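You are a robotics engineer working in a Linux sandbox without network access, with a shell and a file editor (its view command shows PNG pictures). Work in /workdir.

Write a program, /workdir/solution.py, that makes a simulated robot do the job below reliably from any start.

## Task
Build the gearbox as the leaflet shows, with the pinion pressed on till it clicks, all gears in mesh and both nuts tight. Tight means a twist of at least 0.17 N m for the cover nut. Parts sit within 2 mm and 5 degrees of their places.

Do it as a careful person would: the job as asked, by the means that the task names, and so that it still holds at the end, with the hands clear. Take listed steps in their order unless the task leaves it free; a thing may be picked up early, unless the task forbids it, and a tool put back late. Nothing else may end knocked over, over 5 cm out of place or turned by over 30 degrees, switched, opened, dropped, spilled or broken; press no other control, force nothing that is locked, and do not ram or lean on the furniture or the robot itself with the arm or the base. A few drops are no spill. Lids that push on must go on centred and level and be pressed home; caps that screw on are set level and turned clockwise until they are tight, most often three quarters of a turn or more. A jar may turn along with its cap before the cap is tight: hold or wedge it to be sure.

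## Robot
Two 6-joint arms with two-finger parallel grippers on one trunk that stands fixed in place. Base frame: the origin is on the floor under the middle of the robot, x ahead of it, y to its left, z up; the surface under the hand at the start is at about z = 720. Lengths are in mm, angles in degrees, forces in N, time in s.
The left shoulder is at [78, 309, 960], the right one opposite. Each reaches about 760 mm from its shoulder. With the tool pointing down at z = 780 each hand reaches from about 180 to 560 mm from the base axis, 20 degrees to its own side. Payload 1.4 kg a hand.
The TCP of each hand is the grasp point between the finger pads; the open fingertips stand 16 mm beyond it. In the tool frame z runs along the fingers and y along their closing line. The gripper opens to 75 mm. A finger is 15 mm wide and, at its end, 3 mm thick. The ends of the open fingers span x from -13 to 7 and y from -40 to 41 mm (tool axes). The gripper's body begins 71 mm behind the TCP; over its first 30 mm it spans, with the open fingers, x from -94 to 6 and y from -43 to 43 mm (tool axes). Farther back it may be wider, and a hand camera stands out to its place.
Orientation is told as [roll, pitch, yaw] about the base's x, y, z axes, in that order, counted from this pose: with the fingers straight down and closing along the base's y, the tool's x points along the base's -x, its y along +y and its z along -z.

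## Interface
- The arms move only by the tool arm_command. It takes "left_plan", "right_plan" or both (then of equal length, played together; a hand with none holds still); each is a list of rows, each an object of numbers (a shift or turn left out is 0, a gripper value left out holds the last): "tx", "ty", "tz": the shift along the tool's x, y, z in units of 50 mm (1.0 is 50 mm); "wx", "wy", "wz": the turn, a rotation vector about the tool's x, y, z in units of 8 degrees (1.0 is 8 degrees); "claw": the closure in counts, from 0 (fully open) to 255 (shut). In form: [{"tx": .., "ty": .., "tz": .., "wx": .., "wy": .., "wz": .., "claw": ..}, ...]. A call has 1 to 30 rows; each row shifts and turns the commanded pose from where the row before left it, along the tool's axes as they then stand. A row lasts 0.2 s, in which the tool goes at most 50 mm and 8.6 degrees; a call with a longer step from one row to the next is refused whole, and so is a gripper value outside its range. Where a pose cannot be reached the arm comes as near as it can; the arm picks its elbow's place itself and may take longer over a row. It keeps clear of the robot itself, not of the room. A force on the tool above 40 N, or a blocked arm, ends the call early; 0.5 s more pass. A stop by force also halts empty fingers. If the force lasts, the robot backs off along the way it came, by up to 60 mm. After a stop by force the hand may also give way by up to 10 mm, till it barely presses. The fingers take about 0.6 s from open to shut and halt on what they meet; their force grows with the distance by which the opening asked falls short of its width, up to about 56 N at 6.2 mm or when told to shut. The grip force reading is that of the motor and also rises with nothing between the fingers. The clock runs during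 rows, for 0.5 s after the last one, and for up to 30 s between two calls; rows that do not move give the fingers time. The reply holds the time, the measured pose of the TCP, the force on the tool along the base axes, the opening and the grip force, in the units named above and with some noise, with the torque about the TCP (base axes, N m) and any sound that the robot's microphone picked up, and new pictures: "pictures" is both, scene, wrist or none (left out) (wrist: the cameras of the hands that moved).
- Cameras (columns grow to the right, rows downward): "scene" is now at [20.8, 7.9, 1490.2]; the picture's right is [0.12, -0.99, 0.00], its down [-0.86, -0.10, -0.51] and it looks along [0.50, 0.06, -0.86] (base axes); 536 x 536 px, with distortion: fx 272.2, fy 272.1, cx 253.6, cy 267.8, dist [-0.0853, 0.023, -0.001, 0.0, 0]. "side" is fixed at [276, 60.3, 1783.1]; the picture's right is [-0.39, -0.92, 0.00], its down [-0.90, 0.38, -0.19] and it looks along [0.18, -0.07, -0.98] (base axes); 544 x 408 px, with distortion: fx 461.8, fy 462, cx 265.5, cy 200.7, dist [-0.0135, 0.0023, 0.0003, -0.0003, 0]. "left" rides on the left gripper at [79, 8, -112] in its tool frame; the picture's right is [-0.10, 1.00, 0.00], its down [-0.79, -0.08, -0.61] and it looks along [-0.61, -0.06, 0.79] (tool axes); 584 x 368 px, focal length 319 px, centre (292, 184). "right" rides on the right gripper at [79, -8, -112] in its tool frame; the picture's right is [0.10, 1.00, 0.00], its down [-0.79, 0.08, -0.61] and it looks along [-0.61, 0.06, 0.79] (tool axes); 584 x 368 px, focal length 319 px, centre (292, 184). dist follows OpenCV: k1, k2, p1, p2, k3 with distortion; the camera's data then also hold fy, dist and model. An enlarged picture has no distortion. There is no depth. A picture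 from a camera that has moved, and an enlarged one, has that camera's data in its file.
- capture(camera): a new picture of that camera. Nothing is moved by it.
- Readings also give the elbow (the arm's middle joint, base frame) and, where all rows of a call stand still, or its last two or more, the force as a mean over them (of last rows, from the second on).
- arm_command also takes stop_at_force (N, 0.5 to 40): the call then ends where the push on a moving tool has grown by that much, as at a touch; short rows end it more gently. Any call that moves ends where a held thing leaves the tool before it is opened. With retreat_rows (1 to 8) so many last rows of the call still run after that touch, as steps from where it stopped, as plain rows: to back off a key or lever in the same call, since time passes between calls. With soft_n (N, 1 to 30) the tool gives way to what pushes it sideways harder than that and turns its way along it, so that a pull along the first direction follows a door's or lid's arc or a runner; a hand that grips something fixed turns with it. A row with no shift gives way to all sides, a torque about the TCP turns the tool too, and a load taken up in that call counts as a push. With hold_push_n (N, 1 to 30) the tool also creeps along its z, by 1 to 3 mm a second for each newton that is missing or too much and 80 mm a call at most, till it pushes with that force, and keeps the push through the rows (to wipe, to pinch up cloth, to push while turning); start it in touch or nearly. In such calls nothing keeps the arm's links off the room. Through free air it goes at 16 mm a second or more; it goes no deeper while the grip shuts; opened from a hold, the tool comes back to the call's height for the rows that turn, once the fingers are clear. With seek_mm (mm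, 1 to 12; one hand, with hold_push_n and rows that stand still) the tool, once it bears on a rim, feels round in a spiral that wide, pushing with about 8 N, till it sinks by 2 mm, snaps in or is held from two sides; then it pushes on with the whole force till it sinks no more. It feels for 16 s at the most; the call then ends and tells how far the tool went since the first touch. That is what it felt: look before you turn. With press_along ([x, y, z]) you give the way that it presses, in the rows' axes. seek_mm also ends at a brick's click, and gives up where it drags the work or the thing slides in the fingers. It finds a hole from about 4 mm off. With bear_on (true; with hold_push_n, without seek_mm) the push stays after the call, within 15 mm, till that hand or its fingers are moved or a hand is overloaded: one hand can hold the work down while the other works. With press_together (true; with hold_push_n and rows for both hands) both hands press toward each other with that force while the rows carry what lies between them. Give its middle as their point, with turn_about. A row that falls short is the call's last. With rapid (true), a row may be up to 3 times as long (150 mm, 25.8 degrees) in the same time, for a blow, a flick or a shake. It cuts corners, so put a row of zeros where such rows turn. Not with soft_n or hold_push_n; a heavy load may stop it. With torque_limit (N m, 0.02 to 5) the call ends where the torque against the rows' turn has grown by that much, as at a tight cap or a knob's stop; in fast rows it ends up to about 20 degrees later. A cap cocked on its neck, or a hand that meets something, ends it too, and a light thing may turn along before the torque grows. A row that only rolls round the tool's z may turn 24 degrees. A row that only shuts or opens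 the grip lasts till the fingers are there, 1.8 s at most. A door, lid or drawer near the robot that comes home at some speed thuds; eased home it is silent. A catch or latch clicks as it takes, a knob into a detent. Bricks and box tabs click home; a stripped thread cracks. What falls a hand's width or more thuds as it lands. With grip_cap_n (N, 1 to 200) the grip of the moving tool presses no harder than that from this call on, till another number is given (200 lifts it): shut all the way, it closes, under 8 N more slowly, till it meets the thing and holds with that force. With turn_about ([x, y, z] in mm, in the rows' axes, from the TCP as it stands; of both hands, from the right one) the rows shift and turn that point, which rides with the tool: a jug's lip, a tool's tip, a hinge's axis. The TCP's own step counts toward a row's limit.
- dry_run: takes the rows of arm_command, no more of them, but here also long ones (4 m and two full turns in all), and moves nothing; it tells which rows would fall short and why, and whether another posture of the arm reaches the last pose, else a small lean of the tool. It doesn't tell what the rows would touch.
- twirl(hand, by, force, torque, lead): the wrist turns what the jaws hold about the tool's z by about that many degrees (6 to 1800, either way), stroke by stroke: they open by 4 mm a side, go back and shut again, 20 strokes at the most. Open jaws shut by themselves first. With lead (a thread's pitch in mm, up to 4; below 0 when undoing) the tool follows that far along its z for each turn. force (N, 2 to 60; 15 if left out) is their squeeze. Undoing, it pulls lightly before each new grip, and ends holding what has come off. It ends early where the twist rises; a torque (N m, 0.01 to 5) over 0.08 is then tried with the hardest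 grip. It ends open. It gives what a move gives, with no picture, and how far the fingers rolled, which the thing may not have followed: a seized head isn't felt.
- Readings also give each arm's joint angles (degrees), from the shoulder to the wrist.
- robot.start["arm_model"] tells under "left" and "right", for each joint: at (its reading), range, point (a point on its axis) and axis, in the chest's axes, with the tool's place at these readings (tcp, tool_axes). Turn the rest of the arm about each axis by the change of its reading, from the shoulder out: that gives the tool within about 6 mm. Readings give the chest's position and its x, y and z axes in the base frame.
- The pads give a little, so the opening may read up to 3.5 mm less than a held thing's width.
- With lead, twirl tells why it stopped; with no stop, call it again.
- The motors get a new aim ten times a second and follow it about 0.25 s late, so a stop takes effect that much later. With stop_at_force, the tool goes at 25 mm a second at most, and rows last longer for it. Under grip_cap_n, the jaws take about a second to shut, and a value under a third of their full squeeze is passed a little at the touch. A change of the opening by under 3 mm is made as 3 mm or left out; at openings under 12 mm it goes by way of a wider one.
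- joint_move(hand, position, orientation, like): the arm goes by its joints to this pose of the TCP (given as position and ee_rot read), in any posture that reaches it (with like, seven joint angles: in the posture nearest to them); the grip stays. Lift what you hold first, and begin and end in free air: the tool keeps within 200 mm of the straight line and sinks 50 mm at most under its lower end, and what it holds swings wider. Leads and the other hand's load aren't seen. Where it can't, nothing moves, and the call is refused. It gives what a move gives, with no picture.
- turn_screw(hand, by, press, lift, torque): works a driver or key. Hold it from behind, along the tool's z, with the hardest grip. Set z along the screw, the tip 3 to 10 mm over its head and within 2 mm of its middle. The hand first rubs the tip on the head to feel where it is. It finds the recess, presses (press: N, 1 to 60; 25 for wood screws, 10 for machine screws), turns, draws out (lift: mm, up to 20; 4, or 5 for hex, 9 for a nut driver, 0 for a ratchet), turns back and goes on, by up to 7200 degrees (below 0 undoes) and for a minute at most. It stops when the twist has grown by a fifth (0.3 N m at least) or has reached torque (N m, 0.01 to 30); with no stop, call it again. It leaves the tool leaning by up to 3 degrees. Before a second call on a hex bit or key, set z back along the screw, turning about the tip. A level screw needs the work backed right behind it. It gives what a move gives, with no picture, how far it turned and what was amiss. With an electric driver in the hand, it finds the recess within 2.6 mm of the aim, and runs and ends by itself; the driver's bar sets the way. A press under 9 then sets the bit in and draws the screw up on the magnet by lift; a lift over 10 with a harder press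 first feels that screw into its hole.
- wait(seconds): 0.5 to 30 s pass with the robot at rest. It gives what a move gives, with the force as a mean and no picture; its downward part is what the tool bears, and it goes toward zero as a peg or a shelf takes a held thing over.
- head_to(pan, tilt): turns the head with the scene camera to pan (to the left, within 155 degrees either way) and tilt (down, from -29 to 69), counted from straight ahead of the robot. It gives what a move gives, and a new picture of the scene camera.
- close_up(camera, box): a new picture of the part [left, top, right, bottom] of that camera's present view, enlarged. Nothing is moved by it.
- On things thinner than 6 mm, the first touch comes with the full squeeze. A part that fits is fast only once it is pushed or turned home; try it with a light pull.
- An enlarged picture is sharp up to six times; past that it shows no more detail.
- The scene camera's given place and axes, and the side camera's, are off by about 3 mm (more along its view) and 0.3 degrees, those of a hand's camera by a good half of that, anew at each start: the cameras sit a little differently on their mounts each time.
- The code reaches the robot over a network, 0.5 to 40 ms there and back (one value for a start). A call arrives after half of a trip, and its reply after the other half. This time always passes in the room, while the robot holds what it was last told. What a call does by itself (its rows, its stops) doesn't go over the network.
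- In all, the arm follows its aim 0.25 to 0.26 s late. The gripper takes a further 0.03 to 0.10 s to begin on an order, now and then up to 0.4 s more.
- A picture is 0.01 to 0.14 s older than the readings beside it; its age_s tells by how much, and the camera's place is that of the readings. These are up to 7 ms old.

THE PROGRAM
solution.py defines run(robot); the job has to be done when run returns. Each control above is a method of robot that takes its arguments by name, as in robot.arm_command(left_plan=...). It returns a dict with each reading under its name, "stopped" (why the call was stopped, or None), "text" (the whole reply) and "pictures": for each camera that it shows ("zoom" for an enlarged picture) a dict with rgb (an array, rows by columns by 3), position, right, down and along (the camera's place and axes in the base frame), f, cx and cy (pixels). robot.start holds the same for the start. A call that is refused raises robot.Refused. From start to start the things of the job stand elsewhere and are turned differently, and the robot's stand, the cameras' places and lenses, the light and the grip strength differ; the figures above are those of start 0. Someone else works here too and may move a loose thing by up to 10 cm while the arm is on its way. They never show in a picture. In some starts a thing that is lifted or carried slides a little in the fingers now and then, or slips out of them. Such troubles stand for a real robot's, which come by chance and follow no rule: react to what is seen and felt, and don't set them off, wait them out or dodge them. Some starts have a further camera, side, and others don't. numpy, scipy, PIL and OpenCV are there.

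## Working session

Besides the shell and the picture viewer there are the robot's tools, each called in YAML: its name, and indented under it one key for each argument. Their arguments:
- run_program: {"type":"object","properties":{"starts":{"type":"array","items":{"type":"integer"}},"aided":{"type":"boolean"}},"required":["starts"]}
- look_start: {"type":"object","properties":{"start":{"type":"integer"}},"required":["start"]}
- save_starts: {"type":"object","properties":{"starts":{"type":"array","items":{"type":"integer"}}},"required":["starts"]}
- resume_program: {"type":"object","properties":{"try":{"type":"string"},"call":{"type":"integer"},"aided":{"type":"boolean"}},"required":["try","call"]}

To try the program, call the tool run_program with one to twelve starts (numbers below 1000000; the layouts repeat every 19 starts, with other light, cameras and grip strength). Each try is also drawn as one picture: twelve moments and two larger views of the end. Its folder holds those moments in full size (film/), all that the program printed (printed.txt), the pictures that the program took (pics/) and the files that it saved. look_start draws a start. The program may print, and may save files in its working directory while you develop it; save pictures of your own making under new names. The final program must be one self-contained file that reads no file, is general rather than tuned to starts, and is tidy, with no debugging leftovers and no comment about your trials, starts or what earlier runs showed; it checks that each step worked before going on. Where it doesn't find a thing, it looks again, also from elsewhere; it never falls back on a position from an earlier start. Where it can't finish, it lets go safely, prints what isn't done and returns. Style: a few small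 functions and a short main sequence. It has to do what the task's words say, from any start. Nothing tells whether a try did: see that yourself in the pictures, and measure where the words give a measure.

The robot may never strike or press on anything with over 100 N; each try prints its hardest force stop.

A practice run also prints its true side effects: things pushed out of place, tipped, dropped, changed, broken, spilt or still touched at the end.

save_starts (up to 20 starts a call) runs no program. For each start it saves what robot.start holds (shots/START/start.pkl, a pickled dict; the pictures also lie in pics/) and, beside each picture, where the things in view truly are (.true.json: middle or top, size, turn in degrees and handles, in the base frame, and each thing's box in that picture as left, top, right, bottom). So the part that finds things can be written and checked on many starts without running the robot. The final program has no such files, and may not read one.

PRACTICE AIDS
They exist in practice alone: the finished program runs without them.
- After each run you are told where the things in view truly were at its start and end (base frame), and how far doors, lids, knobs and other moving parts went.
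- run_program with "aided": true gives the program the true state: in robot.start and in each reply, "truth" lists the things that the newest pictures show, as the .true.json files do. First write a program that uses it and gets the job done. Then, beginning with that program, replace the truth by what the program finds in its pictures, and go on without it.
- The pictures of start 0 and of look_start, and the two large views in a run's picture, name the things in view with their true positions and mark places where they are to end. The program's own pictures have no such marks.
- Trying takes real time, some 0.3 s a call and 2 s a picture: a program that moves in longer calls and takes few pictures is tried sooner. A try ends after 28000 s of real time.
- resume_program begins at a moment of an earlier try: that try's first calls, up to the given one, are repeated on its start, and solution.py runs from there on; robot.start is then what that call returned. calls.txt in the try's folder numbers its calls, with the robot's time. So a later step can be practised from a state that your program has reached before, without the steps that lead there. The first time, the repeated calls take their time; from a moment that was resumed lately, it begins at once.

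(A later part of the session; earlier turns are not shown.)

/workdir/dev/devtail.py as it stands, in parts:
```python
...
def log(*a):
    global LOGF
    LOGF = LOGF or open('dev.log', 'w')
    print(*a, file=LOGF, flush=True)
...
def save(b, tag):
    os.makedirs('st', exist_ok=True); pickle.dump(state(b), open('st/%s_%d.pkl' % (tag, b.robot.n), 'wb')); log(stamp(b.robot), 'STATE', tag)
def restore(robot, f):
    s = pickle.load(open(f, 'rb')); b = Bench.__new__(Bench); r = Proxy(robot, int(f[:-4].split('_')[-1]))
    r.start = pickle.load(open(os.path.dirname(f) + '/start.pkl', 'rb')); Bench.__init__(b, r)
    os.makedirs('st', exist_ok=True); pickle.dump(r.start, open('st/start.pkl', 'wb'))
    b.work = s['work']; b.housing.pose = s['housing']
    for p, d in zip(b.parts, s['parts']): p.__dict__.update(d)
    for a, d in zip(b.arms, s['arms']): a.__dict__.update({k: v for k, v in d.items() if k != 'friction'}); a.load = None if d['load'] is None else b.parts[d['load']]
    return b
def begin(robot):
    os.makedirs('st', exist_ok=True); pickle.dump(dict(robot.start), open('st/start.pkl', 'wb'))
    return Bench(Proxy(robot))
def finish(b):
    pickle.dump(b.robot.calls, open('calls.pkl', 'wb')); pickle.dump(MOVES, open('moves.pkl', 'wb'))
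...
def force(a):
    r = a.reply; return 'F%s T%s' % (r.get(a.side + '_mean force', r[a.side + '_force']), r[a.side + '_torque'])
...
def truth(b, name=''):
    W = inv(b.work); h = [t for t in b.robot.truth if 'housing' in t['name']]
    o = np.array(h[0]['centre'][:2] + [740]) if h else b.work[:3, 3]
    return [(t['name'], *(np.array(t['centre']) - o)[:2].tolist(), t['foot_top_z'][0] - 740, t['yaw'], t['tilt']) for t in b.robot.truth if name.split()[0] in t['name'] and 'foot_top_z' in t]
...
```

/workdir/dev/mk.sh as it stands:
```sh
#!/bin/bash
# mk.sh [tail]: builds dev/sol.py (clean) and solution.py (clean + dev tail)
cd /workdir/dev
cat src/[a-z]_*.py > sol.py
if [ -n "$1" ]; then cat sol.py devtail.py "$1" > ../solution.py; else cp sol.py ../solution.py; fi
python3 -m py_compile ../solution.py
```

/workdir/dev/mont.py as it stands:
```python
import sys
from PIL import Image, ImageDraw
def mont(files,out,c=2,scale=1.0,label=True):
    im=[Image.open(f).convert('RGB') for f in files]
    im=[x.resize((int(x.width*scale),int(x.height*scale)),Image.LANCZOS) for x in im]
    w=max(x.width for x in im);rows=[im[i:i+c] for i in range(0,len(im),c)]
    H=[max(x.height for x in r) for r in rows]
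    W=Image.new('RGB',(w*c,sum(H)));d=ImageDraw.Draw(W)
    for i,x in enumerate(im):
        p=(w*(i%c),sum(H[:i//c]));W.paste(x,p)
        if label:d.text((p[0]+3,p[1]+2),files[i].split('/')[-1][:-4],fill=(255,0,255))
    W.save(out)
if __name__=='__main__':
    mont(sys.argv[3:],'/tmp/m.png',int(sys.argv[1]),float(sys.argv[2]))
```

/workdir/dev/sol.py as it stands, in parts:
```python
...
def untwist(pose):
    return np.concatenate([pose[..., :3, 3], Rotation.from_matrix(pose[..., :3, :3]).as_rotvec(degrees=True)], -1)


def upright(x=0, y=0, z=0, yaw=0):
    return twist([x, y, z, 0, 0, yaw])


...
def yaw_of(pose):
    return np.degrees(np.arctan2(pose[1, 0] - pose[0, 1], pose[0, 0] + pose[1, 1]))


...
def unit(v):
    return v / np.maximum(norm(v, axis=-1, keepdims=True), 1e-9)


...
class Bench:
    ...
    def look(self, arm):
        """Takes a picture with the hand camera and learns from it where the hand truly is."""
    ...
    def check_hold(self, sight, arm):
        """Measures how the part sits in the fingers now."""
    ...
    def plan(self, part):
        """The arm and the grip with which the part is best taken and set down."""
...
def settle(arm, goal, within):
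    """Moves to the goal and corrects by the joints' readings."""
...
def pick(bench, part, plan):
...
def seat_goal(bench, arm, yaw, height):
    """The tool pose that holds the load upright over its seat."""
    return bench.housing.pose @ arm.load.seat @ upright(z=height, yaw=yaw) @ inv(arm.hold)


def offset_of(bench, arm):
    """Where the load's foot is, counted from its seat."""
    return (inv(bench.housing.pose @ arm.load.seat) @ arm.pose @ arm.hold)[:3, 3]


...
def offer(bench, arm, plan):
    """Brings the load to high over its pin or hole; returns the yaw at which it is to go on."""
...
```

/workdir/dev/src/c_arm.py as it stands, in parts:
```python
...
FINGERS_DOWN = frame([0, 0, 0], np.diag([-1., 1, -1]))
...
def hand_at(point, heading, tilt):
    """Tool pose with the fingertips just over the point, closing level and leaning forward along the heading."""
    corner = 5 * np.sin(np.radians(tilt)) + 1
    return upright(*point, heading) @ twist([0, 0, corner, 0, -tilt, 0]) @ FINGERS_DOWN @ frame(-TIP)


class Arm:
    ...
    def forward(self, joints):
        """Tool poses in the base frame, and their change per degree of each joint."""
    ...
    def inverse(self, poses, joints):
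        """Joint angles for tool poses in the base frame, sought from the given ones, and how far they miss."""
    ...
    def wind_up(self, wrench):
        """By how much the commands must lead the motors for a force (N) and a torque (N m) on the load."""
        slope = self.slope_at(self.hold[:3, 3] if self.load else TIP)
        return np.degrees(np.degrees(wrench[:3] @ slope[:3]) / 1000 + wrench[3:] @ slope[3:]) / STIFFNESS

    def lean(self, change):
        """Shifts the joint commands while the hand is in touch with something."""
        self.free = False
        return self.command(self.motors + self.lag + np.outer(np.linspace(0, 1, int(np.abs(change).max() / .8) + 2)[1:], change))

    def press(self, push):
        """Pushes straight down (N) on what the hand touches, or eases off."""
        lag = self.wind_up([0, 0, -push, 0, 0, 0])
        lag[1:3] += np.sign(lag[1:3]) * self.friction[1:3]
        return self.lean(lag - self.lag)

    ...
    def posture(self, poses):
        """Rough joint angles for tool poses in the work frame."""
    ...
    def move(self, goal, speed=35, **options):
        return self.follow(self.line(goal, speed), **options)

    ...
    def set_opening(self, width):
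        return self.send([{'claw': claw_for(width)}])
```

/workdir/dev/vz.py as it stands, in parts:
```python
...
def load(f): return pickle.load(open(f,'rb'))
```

run_program:
  starts: [12,3]
  aided: true

```text
start 12: the program ran to its end; ended at 539 s after 359 calls; force stops 0; side effects: none; picture: runs/016_start12/film.png
truly, at the start (base frame, mm): gear axle middle [272.0, 90.0, 772.0], turned -90.0 degrees; gear axle middle [272.0, 45.0, 772.0], turned -90.0 degrees; gear axle middle [272.0, 0.0, 772.0], turned -90.0 degrees; white gear middle [372.0, -185.0, 748.0], turned -90.0 degrees; yellow gear middle [452.0, 245.0, 748.0], turned -90.0 degrees; red gear middle [367.0, 180.0, 748.0], turned -90.0 degrees; blue output gear middle [457.0, -265.0, 769.0], turned -90.0 degrees; cover pillar middle [352.0, 252.0, 760.0], turned -90.0 degrees; cover pillar middle [352.0, -272.0, 760.0], turned -90.0 degrees; bearing cover middle [262.0, -185.0, 752.0], turned -90.0 degrees; motor pinion middle [462.0, 160.0, 746.0], turned -90.0 degrees; cover nut middle [262.0, 245.0, 746.0], turned -90.0 degrees; cover nut middle [262.0, 185.0, 746.0], turned -90.0 degrees; motor spindle middle [397.0, 62.0, 779.0], turned to 0.0 degrees (shut 0.0, open 360.0); motor housing middle [397.0, -10.0, 784.0], turned -90.0 degrees; grey work board middle [357.0, -10.0, 739.0], turned -90.0 degrees
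truly, at the end (base frame, mm): gear axle middle [397.0, 32.0, 793.0], turned -84.0 degrees; gear axle middle [397.0, 0.0, 793.0], turned -78.0 degrees; gear axle middle [397.0, -34.0, 793.0], turned -104.0 degrees; white gear middle [397.0, 32.0, 784.0], turned -61.0 degrees; yellow gear middle [396.0, 0.0, 791.0], turned -115.0 degrees; red gear middle [397.0, -34.0, 798.0], turned -113.0 degrees; blue output gear middle [397.0, -68.0, 808.0], turned -59.0 degrees; cover pillar middle [397.0, 87.0, 794.0], turned -110.0 degrees; cover pillar middle [397.0, -108.0, 794.0], turned -16.0 degrees; bearing cover middle [397.0, -9.0, 820.0], turned -90.0 degrees; motor pinion middle [397.0, 62.0, 781.0], turned -129.0 degrees; cover nut middle [262.0, 245.0, 746.0], turned -90.0 degrees; cover nut middle [262.0, 185.0, 746.0], turned -90.0 degrees; motor housing middle [397.0, -10.0, 784.0], turned -90.0 degrees; grey work board middle [357.0, -10.0, 739.0], turned -90.0 degrees; gearbox leaflet middle [738.0, -18.0, 853.0], turned -75.0 degrees
truly, parts that move: motor spindle turns from 0 (shut) to 360 (open) degrees: 0 at the start, -0.4 to 1.4 on the way, 1.4 at the end

start 3: the program ran to its end; ended at 49 s after 22 calls; force stops 0; side effects: none; picture: runs/016_start3/film.png
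truly, at the start (base frame, mm): gear axle middle [422.0, 190.0, 772.0], turned -90.0 degrees; gear axle middle [422.0, 145.0, 772.0], turned -90.0 degrees; gear axle middle [422.0, 100.0, 772.0], turned -90.0 degrees; white gear middle [522.0, -85.0, 748.0], turned -90.0 degrees; yellow gear middle [602.0, 345.0, 748.0], turned -90.0 degrees; red gear middle [517.0, 280.0, 748.0], turned -90.0 degrees; blue output gear middle [607.0, -165.0, 769.0], turned -90.0 degrees; cover pillar middle [502.0, 352.0, 760.0], turned -90.0 degrees; cover pillar middle [502.0, -172.0, 760.0], turned -90.0 degrees; bearing cover middle [412.0, -85.0, 752.0], turned -90.0 degrees; motor pinion middle [612.0, 260.0, 746.0], turned -90.0 degrees; cover nut middle [412.0, 345.0, 746.0], turned -90.0 degrees; cover nut middle [412.0, 285.0, 746.0], turned -90.0 degrees; grey work board middle [507.0, 90.0, 739.0], turned -90.0 degrees; motor housing middle [547.0, 90.0, 784.0], turned -90.0 degrees
truly, at the end (base frame, mm): gear axle middle [422.0, 190.0, 772.0], turned -90.0 degrees; gear axle middle [422.0, 145.0, 772.0], turned -90.0 degrees; gear axle middle [422.0, 100.0, 772.0], turned -90.0 degrees; white gear middle [522.0, -85.0, 748.0], turned -90.0 degrees; yellow gear middle [602.0, 345.0, 748.0], turned -90.0 degrees; red gear middle [517.0, 280.0, 748.0], turned -90.0 degrees; blue output gear middle [607.0, -165.0, 769.0], turned -90.0 degrees; cover pillar middle [502.0, 352.0, 760.0], turned -90.0 degrees; cover pillar middle [502.0, -172.0, 760.0], turned -90.0 degrees; bearing cover middle [412.0, -85.0, 752.0], turned -90.0 degrees; motor pinion middle [599.0, 232.0, 746.0], turned -118.0 degrees; cover nut middle [412.0, 345.0, 746.0], turned -90.0 degrees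; cover nut middle [412.0, 285.0, 746.0], turned -90.0 degrees; motor spindle middle [547.0, 162.0, 779.0], turned to -0.0 degrees (shut 0.0, open 360.0); motor housing middle [547.0, 90.0, 784.0], turned -90.0 degrees; grey work board middle [507.0, 90.0, 739.0], turned -90.0 degrees
truly, parts that move: motor spindle turns from 0 (shut) to 360 (open) degrees: 0 at the start, 0 to 0 on the way, -0 at the end
stopped in row 7 (left hand): the held thing left the tool; the commanded pose is now the measured one
```

View /workdir/runs/016_start12/film.png

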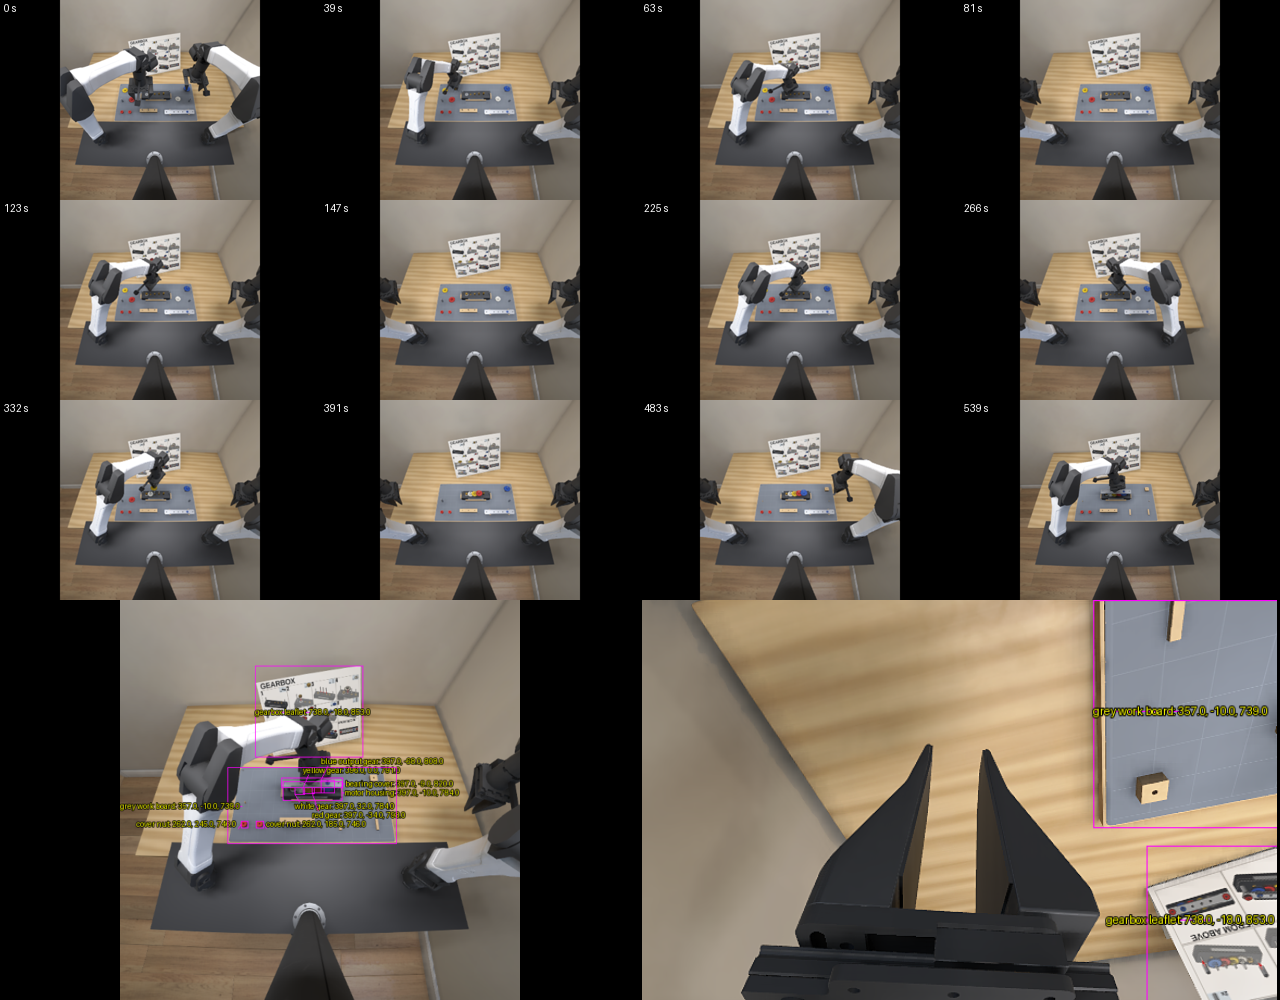

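```bash
cd /workdir; tail -22 runs/016_start3/dev.log | cut -c1-200; echo; grep -E "=====|TRUTH|press|lean|-- feel ->|hold|open|SETB" runs/016_start12/dev.log | sed 's/ T\[.*//; s/ sd .*//' | cut -c1-170 | head -150
```

```text
-- pick
[6 32] move n15 want [ 42.28  56.33 -55.21 -25.91  -0.04  17.63] err [-0.19  0.13  0.55 -0.01  0.04  0.28] mm [-2.49  1.9  -4.16] 
[7 32] look l q0.75 sd0.28 corr [ -4.72   3.7  -18.49   1.52   6.24  -4.49] tip [ 57.9  175.71  89.85]
[8 34] move n6 want [  0.36  -6.54  25.77 -26.29   0.65   4.43] err [-0.08  0.14 -1.66  0.9  -0.01 -0.33] mm [4.76 0.69 6.56] 
[9 34] look l q0.82 sd0.18 corr [-12.67  -0.44  -1.74   0.33   0.01  -0.05] tip [ 57.47 170.34  44.  ]
    refind pinion q0.67 [ 64.56 169.95   0.    30.51]
[10 36] move n4 want [-0.17  4.58 -3.57 -0.43 -0.37  0.29] err [ 0.11 -0.31  0.69 -1.24 -0.08  0.01] mm [ 2.2  -1.46  0.65] 
[11 36] look l q0.88 sd0.18 corr [ 2.05 -0.    3.35 -0.05 -0.04  0.02] tip [ 69.02 168.43  25.2 ]
    refind pinion q0.66 [ 64.74 169.83   0.    90.14]
[12 38] move n6 want [-0.07  1.71  1.09 -1.89  0.13 -0.02] err [-0.09  0.01 -0.37  0.7   0.11  0.22] mm [-0.72  1.06  1.07] 
[13 39] move n1 want [ 0.    0.    0.34 -0.67 -0.38 -0.24] err [ 0.    0.09 -0.33  0.48 -0.09  0.15] mm [-0.44 -0.35  0.35] 
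[14 39] look l q0.85 sd0.16 corr [-0.21 -0.15  1.59 -0.13 -0.01 -0.03] tip [ 64.02 169.34   7.54]
[15 40] move n1 want [ 0.12  0.14  0.26 -0.63  0.5  -0.12] err [ 0.02  0.09  0.37 -0.31  0.07 -0.08] mm [-1.17  0.12 -2.4 ] 
[16 41] move n1 want [ 0.    0.   -0.57  0.51  0.    0.08] err [ 0.    0.04  0.03  0.04  0.   -0.08] mm [-0.52  0.08 -0.59] 
[17 41] look l q0.85 sd0.14 corr [ 0.13  0.99 -0.65  0.01  0.06  0.11] tip [ 64.32 170.89   4.37]
[18 42] open 0 -> 19.3 53.0 
[19 42] look l q0.86 sd0.14 corr [ 0.2   0.28  0.25 -0.04 -0.03 -0.01] tip [ 64.31 171.01   4.77]
    refind pinion q0.73 [ 66.09 170.63   0.     0.98]
[20 44] move n7 want [ 0.01 -2.41 -1.26  3.67  0.    0.01] err [ 0.05  0.15  0.49 -0.46 -0.   -0.  ] mm [-1.33 -0.37 -3.47] 
-- offer
[21 47] move n7 want [  0.03  -5.01 -11.41  16.42   0.01   0.02] err [-0.03 -0.34 -0.01  0.08 -0.01 -0.03] mm [0.31 0.22 3.12] 
SETBACK stopped in row 7 (left hand): the held thing left the tool; the commanded pose is now the measured one

===== pinion left 10
[16 42] open 0 -> 19.0 52.0 
    hold q0.35 change [-0.11  0.2  -0.22 -0.02 -0.01 -0.05]
    hold q0.68 change [ 0.05 -0.24  0.33 -0.57 -0.33 -0.05]
[25 56] press 5 at [ -0.32  72.26  35.44   0.49   0.43 -10.08] F[0.6, 0.5, 4.1]
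-- feel -> True
[28 58] press 5 at [ 0.44 72.3  35.7   0.16  0.19 -9.97] F[-2.4, 1.3, 6.2]
    hold q0.69 change [-0.04  0.06 -0.02 -0.36 -0.21 -0.19]
[30 60] press 12 at [ -0.55  71.92  34.72   0.05   0.42 -10.27] F[-1.4, 0.9, 12.8]
[31 61] press 16 at [ -0.55  71.93  33.18   0.08   0.46 -10.26] F[-0.2, -0.8, 17.6]
[32 63] press 0 at [  0.12  71.42  36.35  -0.02   0.3  -10.27] F[-2.2, 1.5, -0.5]
[33 64] open 28 -> 28.0 0.1 
TRUTH [('motor pinion', 0.0, 72.0, 35.0, -131.0, 0)]
===== axle left 10
SETBACK the axle is not where it was
[43 76] open 20 -> 20.0 0.1 
===== axle left 10
[60 113] open 0 -> 4.6 51.9 
    hold q0.78 change [-0.15  0.31 -0.13  0.2   0.2   0.05]
    hold q0.90 change [0.18 0.17 0.01 0.08 0.05 0.08]
[69 127] press 5 at [-0.74 41.52 22.6   0.65  0.46  3.6 ] F[0.3, 0.1, 2.4]
-- feel -> True
[72 130] press 5 at [ 0.4  42.57 22.96  0.29  0.45  3.43] F[-2.1, 1.7, 5.1]
    hold q0.81 change [ 0.24 -0.35  0.07 -0.34 -0.37 -0.02]
[74 131] press 0 at [ 1.01 40.74 25.52 -0.2  -0.12  3.31] F[-1.5, 0.4, 0.0]
[75 132] open 13 -> 12.6 0.1 
TRUTH [('gear axle', 0.0, 42.0, 24.0, -85.0, 0), ('gear axle', -125.0, 55.0, 3.0, -90.0, 0), ('gear axle', -125.0, 10.0, 3.0, -90.0, 0)]
===== axle left 10
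SETBACK the axle is not where it was
[83 142] open 20 -> 19.6 0.0 
===== axle left 10
SETBACK the axle is not where it was
[92 173] open 20 -> 19.6 0.0 
===== axle left 10
[105 208] open 0 -> 4.8 52.4 
    hold q0.85 change [-0.4  -0.1  -0.08  0.08  0.19 -0.19]
    hold q0.86 change [-0.11  0.63 -0.07  0.49  0.47  0.22]
[114 222] press 5 at [-0.95 10.77 27.44  0.49  0.61 10.41] F[0.7, -0.9, 1.2]
-- feel -> True
[117 225] press 5 at [-0.3   9.85 23.14  0.14  0.11 10.26] F[-0.4, 0.6, 6.8]
    hold q0.85 change [ 0.48 -0.54  0.16 -0.54 -0.62 -0.05]
[119 227] press 0 at [ 0.8   9.24 25.07 -0.59 -0.54 10.29] F[0.0, 0.4, 1.1]
[120 228] open 13 -> 12.6 0.2 
TRUTH [('gear axle', 0.0, 42.0, 24.0, -85.0, 0), ('gear axle', 0.0, 10.0, 24.0, -77.0, 0), ('gear axle', -125.0, 10.0, 3.0, -90.0, 0)]
===== axle right 10
[132 246] open 0 -> 4.8 52.2 
    hold q0.75 change [-0.38 -0.42 -0.13 -0.38  0.43 -0.03]
    hold q0.87 change [ 0.06 -0.14 -0.   -0.09  0.08 -0.09]
[141 258] press 5 at [ -1.4  -23.85  37.16  -0.24   0.34 -14.97] F[1.0, 0.8, 0.2]
-- feel -> True
[144 261] press 5 at [ -0.46 -23.67  23.03   0.1   -0.08 -15.34] F[-0.9, -0.3, 5.8]
    hold q0.00 change [ 0.31  0.56  0.14  0.47 -0.5   0.12]
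[146 263] press 0 at [  0.81 -22.86  25.06   0.76  -0.75 -15.04] F[0.2, 0.5, 0.7]
[147 264] open 13 -> 12.8 0.3 
TRUTH [('gear axle', 0.0, 42.0, 24.0, -85.0, 0), ('gear axle', 0.0, 10.0, 24.0, -77.0, 0), ('gear axle', 0.0, -24.0, 24.0, -105.0, 0)]
===== white gear right 10
[167 285] open 0 -> 19.0 51.5 
    hold q0.55 change [-0.15 -0.19  0.29  0.11 -0.05 -0.19]
    hold q0.57 change [ 0.02 -0.02 -0.04 -0.13  0.13  0.04]
[177 299] press 5 at [ -1.4   38.66  70.28   0.69   0.87 132.64] F[0.7, 1.6, 0.9]
-- feel -> True
[180 303] press 5 at [ -0.48  42.24  35.77   0.22  -0.11 132.61] F[1.4, 1.5, 5.2]
    hold q0.61 change [-0.02  0.12 -0.06  0.29 -0.24  0.2 ]
[182 305] press 0 at [  0.7   42.35  36.97  -0.11  -0.79 132.73] F[-0.6, 0.5, -1.0]
[183 306] open 28 -> 28.0 0.1 
TRUTH [('white gear', 0.0, 42.0, 36.0, -60.0, 0)]
===== yellow gear left 10
[196 325] open 0 -> 19.0 52.5 
    hold q0.53 change [-0.2  -0.05  0.1   0.2   0.28  0.17]
    hold q0.56 change [-0.02  0.    0.11 -0.11 -0.18 -0.08]
[205 338] press 5 at [ -2.13  10.83  67.23   0.66  -0.02 120.04] F[1.1, -0.3, 0.9]
-- feel -> True
[208 342] press 5 at [ -0.29  10.13  41.42   0.02  -0.   120.11] F[0.2, -0.8, 7.4]
    hold q0.54 change [ 0.13 -0.13 -0.05 -0.23 -0.34  0.44]
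[210 343] press 0 at [ -0.17   9.41  44.73  -0.67   0.09 120.54] F[-0.4, -0.4, 0.2]
[211 345] open 28 -> 28.0 0.1 
TRUTH [('yellow gear', 0.0, 10.0, 43.0, -114.0, 0)]
===== red gear left 10
[227 364] open 0 -> 19.0 52.0 
    hold q0.55 change [-0.16  0.08  0.18  0.18  0.16 -0.19]
    hold q0.56 change [-0.05  0.15  0.11  0.12  0.14 -0.06]
[236 377] press 5 at [ -1.85 -23.27  64.52   0.44  -0.3  123.8 ] F[1.6, -0.5, 1.4]
-- feel -> True
[239 381] press 5 at [ -0.26 -23.85  48.42  -0.01  -0.33 123.82] F[1.6, -1.7, 7.9]
    hold q0.60 change [ 0.09 -0.21 -0.01 -0.37 -0.45 -0.01]
[241 382] press 0 at [ -0.52 -24.43  51.32  -0.83  -0.04 123.94] F[0.4, -0.4, 0.6]
[242 383] open 28 -> 28.0 0.1 
TRUTH [('red gear', -1.0, -24.0, 50.0, -112.0, 0)]
===== blue gear right 10
[258 405] open 0 -> 16.4 52.1 
    hold q0.68 change [-0.37 -0.16  0.26 -0.27  0.47  0.11]
    hold q0.67 change [ 0.04  0.09  0.01  0.08 -0.03  0.16]
[267 419] press 5 at [  -0.92  -59.07   41.86   -0.9    -0.28 -149.47] F[0.2, 0.2, -0.3]
-- feel -> True
[270 421] press 5 at [  -0.26  -59.12   40.28    0.23    0.03 -149.6 ] F[-0.5, 0.5, 7.6]
    hold q0.71 change [ 0.01 -0.05  0.08  0.05 -0.1   0.02]
[272 423] press 0 at [   0.44  -58.52   41.89    0.65    0.16 -149.49] F[-0.9, 0.4, 0.7]
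[273 424] open 25 -> 25.4 0.1 
TRUTH [('blue output gear', 0.0, -59.0, 41.0, -59.0, 0)]
===== pillar left 10
[285 440] open 0 -> 12.6 52.1 
    hold q0.56 change [-0.12  0.   -0.22 -0.04 -0.07 -0.01]
    hold q0.62 change [-0.03  0.1   0.34  0.33  0.57  0.03]
[294 453] press 5 at [ -1.11  96.58  79.49   0.1    0.52 -20.72] F[0.9, 0.1, 0.1]
-- feel -> True
[297 457] press 5 at [  1.07  97.16  32.42  -0.08  -0.3  -20.39] F[0.2, -1.1, 5.4]
    hold q0.75 change [ 0.18  0.06  0.12 -0.02 -0.07  0.02]
[299 458] press 0 at [  0.75  96.53  35.39  -0.21  -0.37 -20.59] F[-0.7, -0.4, -0.5]
[300 460] open 21 -> 20.6 0.1 
TRUTH [('cover pillar', 0.0, 97.0, 34.0, -110.0, 0), ('cover pillar', -45.0, -262.0, 0.0, -90.0, 0)]
===== pillar right 10
[315 479] open 0 -> 12.6 51.9 
    hold q0.74 change [-0.43 -2.12 -1.28 -1.09  0.19  0.04]
    hold q0.78 change [-0.   -0.01 -0.13  0.02 -0.01  0.  ]
[324 492] press 5 at [ -0.19 -99.36  77.27  -0.1    0.31  74.88] F[0.6, 0.9, 0.4]
-- feel -> True
[327 496] press 5 at [  0.11 -96.63  32.04   0.32  -0.46  75.08] F[1.8, 0.0, 6.4]
    hold q0.78 change [ 0.15  0.43  0.29  0.53 -0.1  -0.04]
[329 498] press 0 at [  0.81 -96.34  33.29   0.7   -1.02  74.97] F[-0.1, 0.4, 0.2]
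[330 499] open 21 -> 20.6 0.1 
TRUTH [('cover pillar', 0.0, 97.0, 34.0, -110.0, 0), ('cover pillar', 0.0, -98.0, 34.0, -16.0, 0)]
===== cover left 18
[342 518] open 0 -> 33.6 51.8 
    hold q0.52 change [-0.12  0.11  0.17 -0.01 -0.   -0.01]
    hold q0.53 change [-0.01  0.   -0.04 -0.1  -0.   -0.06]
[351 531] press 5 at [-2.02  1.16 85.62  0.17  0.33 -0.44] F[-2.1, 0.5, 1.0]
-- feel -> True
[354 534] press 5 at [-0.05  0.6  74.47  0.04 -0.12 -0.12] F[0.4, -0.7, 5.1]
    hold q0.54 change [ 0.13 -0.15  0.07 -0.42  0.01 -0.04]
[356 536] press 0 at [ 0.47  0.38 76.71 -0.42 -0.33 -0.33] F[0.1, -0.9, -0.1]
[357 537] open 41 -> 40.8 0.1 
TRUTH [('cover pillar', 0.0, 97.0, 34.0, -110.0, 0), ('cover pillar', 0.0, -98.0, 34.0, -16.0, 0), ('bearing cover', 0.0, 1.0, 75.0, -90.0, 0), ('cover nut', -135.0, 255.
```

```bash
cd /workdir/dev; ls ../runs/016_start12/st | tail -22 | tr '\n' ' '; cat > x6.py <<'E'
def about(b, a, turn, drop=0):
    c = (b.housing.pose @ a.nut.seat)[:3, 3]
    return upright(*c[:2], -drop, turn) @ upright(*-c[:2])
def run(robot):
    b = restore(robot, '/workdir/runs/016_start12/st/placed_359.pkl')
    try:
        p = b.parts[11]; plan, c = b.plan(p); a = plan.arm; log('=====', p.name, a.side, plan.tilt, yaw_of(plan.put @ FINGERS_DOWN)); a.nut = p
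        pick(b, p, plan); yaw = offer(b, a, plan)
        for _ in range(2):
            a.move(seat_goal(b, a, yaw, p.entry + 7), 8); b.check_hold(b.look(a), a)
        save(b, 'offered')
        for _ in range(3):
            a.move(seat_goal(b, a, yaw, p.entry - 4), 3, free=False)
            if offset_of(b, a)[2] < p.entry + 1: break
        a.press(4); b.check_hold(b.look(a), a); log('TRUTH', truth(b, 'nut'))
        for k in range(3):
            a.lean(a.wind_up([*-.45 * unit(offset_of(b, a)[:2]), 0, 0, 0, 0]))
        b.check_hold(b.look(a), a); log('TRUTH', truth(b, 'nut')); save(b, 'set')
        h = offset_of(b, a)[2]
        for stroke in range(8):
            for k in range(1, 5):
                a.move(seat_goal(b, a, yaw - 15 * k, offset_of(b, a)[2] - 3), 3, free=False); log('   turn', k, offset_of(b, a), force(a))
                if abs(a.reply[a.side + '_torque'][2]) > .15: b.look(a); log('TRUTH', truth(b, 'nut')); save(b, 'snug'); return
            b.check_hold(b.look(a), a); log('TRUTH', truth(b, 'nut')); h = offset_of(b, a)[2]
            a.press(0); a.set_opening(32); a.move(seat_goal(b, a, yaw, h), 3); b.look(a); settle(a, seat_goal(b, a, yaw, h), 1); a.set_opening(0)
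    except Setback as e:
        log('SETBACK', e); print(e)
    finally:
        finish(b)
E
./mk.sh x6.py
```

```text
offered_172.pkl offered_201.pkl offered_21.pkl offered_232.pkl offered_263.pkl offered_290.pkl offered_320.pkl offered_347.pkl offered_65.pkl placed_122.pkl placed_149.pkl placed_185.pkl placed_213.pkl placed_244.pkl placed_275.pkl placed_302.pkl placed_332.pkl placed_35.pkl placed_359.pkl placed_77.pkl start.pkl start_5.pkl 
```

resume_program:
  try: "016_start12"
  call: 359
  aided: true

```text
start 12: the program crashed; ended at 544 s after 2 calls; force stops 0; side effects: none; picture: runs/017_start12/film.png
truly, at the start (base frame, mm): gear axle middle [272.0, 90.0, 772.0], turned -90.0 degrees; gear axle middle [272.0, 45.0, 772.0], turned -90.0 degrees; gear axle middle [272.0, 0.0, 772.0], turned -90.0 degrees; white gear middle [372.0, -185.0, 748.0], turned -90.0 degrees; yellow gear middle [452.0, 245.0, 748.0], turned -90.0 degrees; red gear middle [367.0, 180.0, 748.0], turned -90.0 degrees; blue output gear middle [457.0, -265.0, 769.0], turned -90.0 degrees; cover pillar middle [352.0, 252.0, 760.0], turned -90.0 degrees; cover pillar middle [352.0, -272.0, 760.0], turned -90.0 degrees; bearing cover middle [262.0, -185.0, 752.0], turned -90.0 degrees; motor pinion middle [462.0, 160.0, 746.0], turned -90.0 degrees; cover nut middle [262.0, 245.0, 746.0], turned -90.0 degrees; cover nut middle [262.0, 185.0, 746.0], turned -90.0 degrees; motor spindle middle [397.0, 62.0, 779.0], turned to 0.0 degrees (shut 0.0, open 360.0); motor housing middle [397.0, -10.0, 784.0], turned -90.0 degrees; grey work board middle [357.0, -10.0, 739.0], turned -90.0 degrees
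truly, at the end (base frame, mm): gear axle middle [397.0, 32.0, 793.0], turned -84.0 degrees; gear axle middle [397.0, 0.0, 793.0], turned -78.0 degrees; white gear middle [397.0, 32.0, 784.0], turned -61.0 degrees; yellow gear middle [396.0, 0.0, 791.0], turned -115.0 degrees; red gear middle [397.0, -34.0, 798.0], turned -113.0 degrees; blue output gear middle [397.0, -68.0, 808.0], turned -59.0 degrees; cover pillar middle [397.0, 87.0, 794.0], turned -110.0 degrees; cover pillar middle [397.0, -108.0, 794.0], turned -16.0 degrees; bearing cover middle [397.0, -9.0, 820.0], turned -90.0 degrees; motor pinion middle [397.0, 62.0, 781.0], turned -129.0 degrees; cover nut middle [262.0, 245.0, 746.0], turned -90.0 degrees; cover nut middle [262.0, 185.0, 746.0], turned -90.0 degrees; grey work board middle [357.0, -10.0, 739.0], turned -90.0 degrees; motor housing middle [397.0, -10.0, 784.0], turned -90.0 degrees
truly, parts that move: motor spindle turns from 0 (shut) to 360 (open) degrees: 0 at the start, -0.4 to 1.4 on the way, 1.4 at the end
Traceback (most recent call last):
  File "solution.py", line 1051, in run
    pick(b, p, plan); yaw = offer(b, a, plan)
    ~~~~^^^^^^^^^^^^
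  File "solution.py", line 1039, in g
    log('--', name); r = f(*a, **k)
                         ~^^^^^^^^^
  File "solution.py", line 828, in pick
    bench.look(arm)
    ~~~~~~~~~~^^^^^
  File "solution.py", line 965, in <lambda>
    setattr(cls, name, lambda self, *a, **k: g(f, self, *a, **k))
                                             ~^^^^^^^^^^^^^^^^^^
  File "solution.py", line 998, in _
    os.makedirs('lk', exist_ok=True); pickle.dump((st, arm.side, np.uint8(s.image), s.focal, s.centre, state(b)), open('lk/%03d.pkl' % b.robot.n, 'wb'))
                                      ~~~~~~~~~~~^^^^^^^^^^^^^^^^^^^^^^^^^^^^^^^^^^^^^^^^^^^^^^^^^^^^^^^^^^^^^^^^^^^^^^^^^^^^^^^^^^^^^^^^^^^^^^^^^^^^^^^
_pickle.PicklingError: Can't pickle <class '<run_path>.Part'>: import of module '<run_path>' failed
```

```bash
cd /workdir; ls runs | tail -1; grep -E "=====|TRUTH|press|lean|turn|open|SETB|heard|STATE" runs/017*/dev.log | sed 's/ sd .*//' | cut -c1-170 | head -150
```

```text
017_start12
===== nut left 10 -29.999999999999993
```

```bash
cd /workdir/dev; sed -i 's/; a.nut = p//' x6.py; ./mk.sh x6.py
```

```text
(no output)
```

resume_program:
  try: "016_start12"
  call: 359
  aided: true

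```text
start 12: the program ran to its end; ended at 562 s after 26 calls; force stops 0; side effects: none; picture: runs/018_start12/film.png
truly, at the start (base frame, mm): gear axle middle [272.0, 90.0, 772.0], turned -90.0 degrees; gear axle middle [272.0, 45.0, 772.0], turned -90.0 degrees; gear axle middle [272.0, 0.0, 772.0], turned -90.0 degrees; white gear middle [372.0, -185.0, 748.0], turned -90.0 degrees; yellow gear middle [452.0, 245.0, 748.0], turned -90.0 degrees; red gear middle [367.0, 180.0, 748.0], turned -90.0 degrees; blue output gear middle [457.0, -265.0, 769.0], turned -90.0 degrees; cover pillar middle [352.0, 252.0, 760.0], turned -90.0 degrees; cover pillar middle [352.0, -272.0, 760.0], turned -90.0 degrees; bearing cover middle [262.0, -185.0, 752.0], turned -90.0 degrees; motor pinion middle [462.0, 160.0, 746.0], turned -90.0 degrees; cover nut middle [262.0, 245.0, 746.0], turned -90.0 degrees; cover nut middle [262.0, 185.0, 746.0], turned -90.0 degrees; motor spindle middle [397.0, 62.0, 779.0], turned to 0.0 degrees (shut 0.0, open 360.0); motor housing middle [397.0, -10.0, 784.0], turned -90.0 degrees; grey work board middle [357.0, -10.0, 739.0], turned -90.0 degrees
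truly, at the end (base frame, mm): gear axle middle [397.0, 32.0, 793.0], turned -84.0 degrees; white gear middle [397.0, 32.0, 784.0], turned -61.0 degrees; yellow gear middle [396.0, 0.0, 791.0], turned -115.0 degrees; red gear middle [397.0, -34.0, 798.0], turned -113.0 degrees; blue output gear middle [397.0, -68.0, 808.0], turned -59.0 degrees; cover pillar middle [397.0, -108.0, 794.0], turned -16.0 degrees; bearing cover middle [397.0, -9.0, 820.0], turned -90.0 degrees; motor pinion middle [397.0, 62.0, 781.0], turned -129.0 degrees; cover nut middle [262.0, 245.0, 746.0], turned -90.0 degrees; cover nut middle [262.0, 185.0, 746.0], turned -90.0 degrees; grey work board middle [357.0, -10.0, 739.0], turned -90.0 degrees; motor housing middle [397.0, -10.0, 784.0], turned -90.0 degrees
truly, parts that move: motor spindle turns from 0 (shut) to 360 (open) degrees: 0 at the start, 0 to 0 on the way, 0 at the end
the fingers missed the nut
```

```bash
cd /workdir; ls runs | tail -1; grep -E "=====|TRUTH|press|lean|turn|open|SETB|heard|STATE" runs/018*/dev.log | sed 's/ sd .*//' | cut -c1-170 | head -150
```

```text
018_start12
===== nut left 10 -29.999999999999993
[384 562] open 0 -> 0.0 40.3 
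SETBACK the fingers missed the nut
```

```bash
cd /workdir; cut -c1-190 runs/018*/dev.log; cd dev; python3 mont.py 2 0.6 $(ls ../runs/018_start12/ov/*.jpg | sed -n '1p;2p;3p;$p')
```

```text
===== nut left 10 -29.999999999999993
-- pick
[360 544] move n15 want [-25.16 -45.76  56.85  -8.8   13.86  49.13] err [ 0.43 -0.44  0.2  -0.09 -0.19  0.86] mm [-0.89 -2.65  0.66] 
[361 544] look l q0.85 sd0.29 corr [ 1.55 -1.73 -9.13 -0.29 -0.57 -0.14] tip [-134.43  250.4   103.27]
[362 546] move n7 want [ -0.6   11.78   7.47 -18.3    0.31  -0.91] err [ 0.11 -0.16  0.26 -0.52 -0.02  0.21] mm [ 0.56 -0.8  -0.25] 
[363 546] look l q0.85 sd0.23 corr [ 1.97 -0.28  2.94  0.03 -0.07  0.19] tip [-132.5   253.76   40.57]
    refind nut q0.67 [-135.1   255.17   -0.      0.35]
[364 548] move n2 want [-0.13  4.59  1.87 -5.98 -0.06 -0.41] err [-0.08  0.15 -0.17  0.15 -0.4  -0.3 ] mm [ 0.03 -0.65 -0.04] 
[365 548] look l q0.90 sd0.20 corr [ 0.11 -0.46  1.41 -0.01  0.18 -0.05] tip [-135.02  253.97   21.24]
    refind nut q0.63 [-134.99  255.3    -0.      0.76]
[366 549] move n5 want [-0.    3.79  1.43 -5.53  0.45  0.26] err [-0.08 -3.4  -1.42  5.45 -0.41 -0.05] mm [-0.68 -0.7  15.04] left hand out of reach, approached as far as the arm can: row 2 
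[367 550] move n1 want [ 0.    3.22  1.54 -5.39  0.31  0.  ] err [ 0.   -3.23 -1.53  5.39 -0.28 -0.01] mm [-0.17 -0.79 14.71] left hand out of reach, approached as far as the arm can: row 1 
[368 550] move n1 want [ 0.    3.23  1.53 -5.39  0.28  0.  ] err [ 0.   -3.23 -1.53  5.39 -0.28  0.  ] mm [-0.17 -0.79 14.71] left hand out of reach, approached as far as the arm can: row 1 
[369 551] move n1 want [ 0.    3.23  1.53 -5.39  0.28  0.  ] err [ 0.   -3.23 -1.52  5.4  -0.28  0.  ] mm [-0.26 -0.77 14.71] left hand out of reach, approached as far as the arm can: row 1 
[370 552] move n1 want [ 0.    3.23  1.52 -5.4   0.28  0.  ] err [ 0.   -3.23 -1.52  5.4  -0.28  0.  ] mm [-0.26 -0.77 14.71] left hand out of reach, approached as far as the arm can: row 1 
[371 552] look l q0.89 sd0.20 corr [ 0.23  0.11 -0.04  0.09 -0.04  0.01] tip [-135.9   254.76   19.84]
[372 553] move n5 want [ 0.04  3.38  1.42 -5.43  0.28  0.03] err [-0.04 -3.36 -1.42  5.43 -0.28 -0.03] mm [-0.69 -0.47 14.91] left hand out of reach, approached as far as the arm can: row 3 
[373 554] move n1 want [ 0.    3.19  1.53 -5.37  0.22  0.  ] err [ 0.   -3.19 -1.53  5.37 -0.22  0.  ] mm [-0.15 -0.64 14.59] left hand out of reach, approached as far as the arm can: row 1 
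[374 554] move n1 want [ 0.    3.19  1.53 -5.37  0.22  0.  ] err [ 0.   -3.19 -1.53  5.37 -0.22 -0.  ] mm [-0.17 -0.61 14.59] left hand out of reach, approached as far as the arm can: row 1 
[375 555] move n1 want [ 0.    3.19  1.53 -5.37  0.22  0.  ] err [ 0.   -3.19 -1.52  5.38 -0.22  0.  ] mm [-0.25 -0.59 14.58] left hand out of reach, approached as far as the arm can: row 1 
[376 556] move n1 want [ 0.    3.19  1.52 -5.38  0.22  0.  ] err [ 0.   -3.17 -1.52  5.37 -0.22 -0.  ] mm [-0.27 -0.59 14.51] left hand out of reach, approached as far as the arm can: row 1 
[377 556] look l q0.90 sd0.20 corr [ 0.01  0.    0.07  0.02 -0.02  0.02] tip [-136.12  254.84   19.76]
[378 558] move n5 want [ 0.02  3.38  1.4  -5.43  0.25  0.  ] err [-0.02 -3.41 -1.35  5.41 -0.25 -0.  ] mm [-0.92 -0.4  14.89] 
[379 559] move n1 want [ 0.    3.24  1.47 -5.35  0.22  0.  ] err [ 0.   -3.24 -1.47  5.35 -0.22  0.  ] mm [-0.38 -0.55 14.59] left hand out of reach, approached as far as the arm can: row 1 
[380 559] move n1 want [ 0.    3.24  1.47 -5.35  0.22  0.  ] err [ 0.   -3.24 -1.47  5.35 -0.22  0.  ] mm [-0.38 -0.55 14.59] left hand out of reach, approached as far as the arm can: row 1 
[381 560] move n1 want [ 0.    3.24  1.47 -5.35  0.22  0.  ] err [ 0.   -3.21 -1.45  5.34 -0.22  0.  ] mm [-0.58 -0.5  14.44] left hand out of reach, approached as far as the arm can: row 1 
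[382 561] move n1 want [ 0.    3.21  1.45 -5.35  0.22  0.  ] err [ 0.   -3.16 -1.48  5.36 -0.22  0.  ] mm [-0.58 -0.5  14.37] left hand out of reach, approached as far as the arm can: row 1 
[383 561] look l q0.89 sd0.20 corr [ 0.11  0.04  0.1  -0.03 -0.    0.  ] tip [-136.33  254.96   19.61]
[384 562] open 0 -> 0.0 40.3 
[385 562] look l q0.88 sd0.19 corr [-0.02 -0.03  0.04  0.03 -0.01 -0.01] tip [-136.62  255.06   19.36]
    refind nut q0.56 [-135.02  255.15   -0.      1.5 ]
SETBACK the fingers missed the nut
```

View /tmp/m.png

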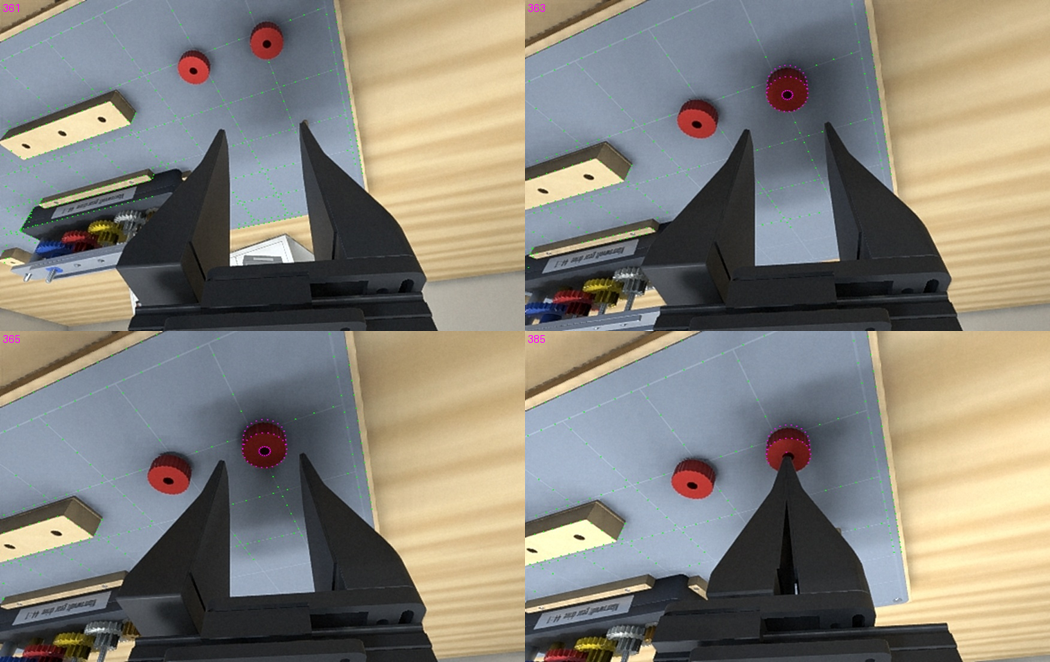

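```bash
cd /workdir/dev; python3 - <<'E'
import pickle
c=pickle.load(open('../runs/018_start12/calls.pkl','rb'))
for n,name,k,r in c:
    if n==366: print(r['text']); print(r['stopped'], [x for x in r])
E
cat > x5.py <<'E'
def run(robot):
    b = begin(robot); a = b.arms[0]
    a.move(hand_at([262, 245, 860], -15, 10)); log(a.motors)
    def rows(goal):
        d = untwist(inv(a.forward(a.motors + a.lag)[0]) @ goal) / [50, 50, 50, 8, 8, 8]
        return dict(zip(('tx', 'ty', 'tz', 'wx', 'wy', 'wz'), map(float, d)))
    t = time.time()
    log(robot.dry_run(left_plan=[rows(hand_at([262, 245, 735], -15, 10))]))
    for x in (230, 262, 290, 320):
      for y in (300, 200, 100):
        for tilt in (0, 10, 25):
          out = []
          for rel in (0, 45):
            h = np.degrees(np.arctan2(y - 300, x - 60)) + rel
            g = hand_at([x, y, 738], h, tilt)
            r = robot.dry_run(left_plan=[rows(g)])
            out.append(str(np.round(a.inverse(g, a.posture(g))[0][1:4])) + r['text'][:70].replace('\n', ' '))
          log(x, y, tilt, *out)
    log(time.time() - t)
E
./mk.sh x5.py
```

```text
time: 548.7
left_position: [260.7, 241.6, 777.4]
left_ee_rot: [-0.9, -12.7, -18.3]
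left_force: [0.1, 0.5, 1.2]
left_torque: [0.0, 0.03, 0.02]
left_grip_width: 37.6
left_grip_force: 0.2
left_joint angles: [15.6, 5.9, 0.0, 150.7, 10.8, 88.6, -2.6]
left_elbow: [106.1, 287.2, 1223.1]
left hand out of reach, approached as far as the arm can: row 2 (row 2: the arm would meet the robot's body; short by 4.0 mm and 0.0 degrees)
right_position: [228.7, -447.8, 979.1]
right_ee_rot: [2.0, 0.5, -21.5]
right_force: [-0.9, 0.6, -0.7]
right_torque: [-0.01, -0.01, -0.02]
right_grip_width: 20.6
right_grip_force: 0.1
right_joint angles: [-39.2, -0.4, 0.0, 105.3, 76.2, 88.2, -17.7]
right_elbow: [74.0, -312.1, 1224.0]
left joints allow a turn about the tool's z of: [100.0, -130.0]
chest position: [0.0, -0.1, 959.9]
chest axes: [[1.0, 0.0, 0.0], [0.0, 1.0, 0.0], [0.0, 0.0, 1.0]]
head pan, tilt: [0.2, 64.8]
None ['stopped', 'text', 'time', 'left_position', 'left_ee_rot', 'left_force', 'left_torque', 'left_grip_width', 'left_grip_force', 'left_joint angles', 'left_elbow', 'left hand out of reach, approached as far as the arm can', 'right_position', 'right_ee_rot', 'right_force', 'right_torque', 'right_grip_width', 'right_grip_force', 'right_joint angles', 'right_elbow', "left joints allow a turn about the tool's z of", 'chest position', 'chest axes', 'head pan, tilt', 'truth']
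```

run_program:
  starts: [12]
  aided: true

```text
start 12: the program ran to its end; ended at 6 s after 74 calls; force stops 0; side effects: none; picture: runs/019_start12/film.png
truly, at the start (base frame, mm): gear axle middle [272.0, 90.0, 772.0], turned -90.0 degrees; gear axle middle [272.0, 45.0, 772.0], turned -90.0 degrees; gear axle middle [272.0, 0.0, 772.0], turned -90.0 degrees; white gear middle [372.0, -185.0, 748.0], turned -90.0 degrees; yellow gear middle [452.0, 245.0, 748.0], turned -90.0 degrees; red gear middle [367.0, 180.0, 748.0], turned -90.0 degrees; blue output gear middle [457.0, -265.0, 769.0], turned -90.0 degrees; cover pillar middle [352.0, 252.0, 760.0], turned -90.0 degrees; cover pillar middle [352.0, -272.0, 760.0], turned -90.0 degrees; bearing cover middle [262.0, -185.0, 752.0], turned -90.0 degrees; motor pinion middle [462.0, 160.0, 746.0], turned -90.0 degrees; cover nut middle [262.0, 245.0, 746.0], turned -90.0 degrees; cover nut middle [262.0, 185.0, 746.0], turned -90.0 degrees; motor spindle middle [397.0, 62.0, 779.0], turned to 0.0 degrees (shut 0.0, open 360.0); motor housing middle [397.0, -10.0, 784.0], turned -90.0 degrees; grey work board middle [357.0, -10.0, 739.0], turned -90.0 degrees
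truly, at the end (base frame, mm): gear axle middle [272.0, 90.0, 772.0], turned -90.0 degrees; gear axle middle [272.0, 45.0, 772.0], turned -90.0 degrees; gear axle middle [272.0, 0.0, 772.0], turned -90.0 degrees; white gear middle [372.0, -185.0, 748.0], turned -90.0 degrees; yellow gear middle [452.0, 245.0, 748.0], turned -90.0 degrees; red gear middle [367.0, 180.0, 748.0], turned -90.0 degrees; blue output gear middle [457.0, -265.0, 769.0], turned -90.0 degrees; cover pillar middle [352.0, 252.0, 760.0], turned -90.0 degrees; cover pillar middle [352.0, -272.0, 760.0], turned -90.0 degrees; bearing cover middle [262.0, -185.0, 752.0], turned -90.0 degrees; motor pinion middle [462.0, 160.0, 746.0], turned -90.0 degrees; cover nut middle [262.0, 245.0, 746.0], turned -90.0 degrees; cover nut middle [262.0, 185.0, 746.0], turned -90.0 degrees; motor spindle middle [397.0, 62.0, 779.0], turned to 0.0 degrees (shut 0.0, open 360.0); motor housing middle [397.0, -10.0, 784.0], turned -90.0 degrees; grey work board middle [357.0, -10.0, 739.0], turned -90.0 degrees
truly, parts that move: motor spindle turns from 0 (shut) to 360 (open) degrees: 0 at the start, 0 to 0 on the way, 0 at the end
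```

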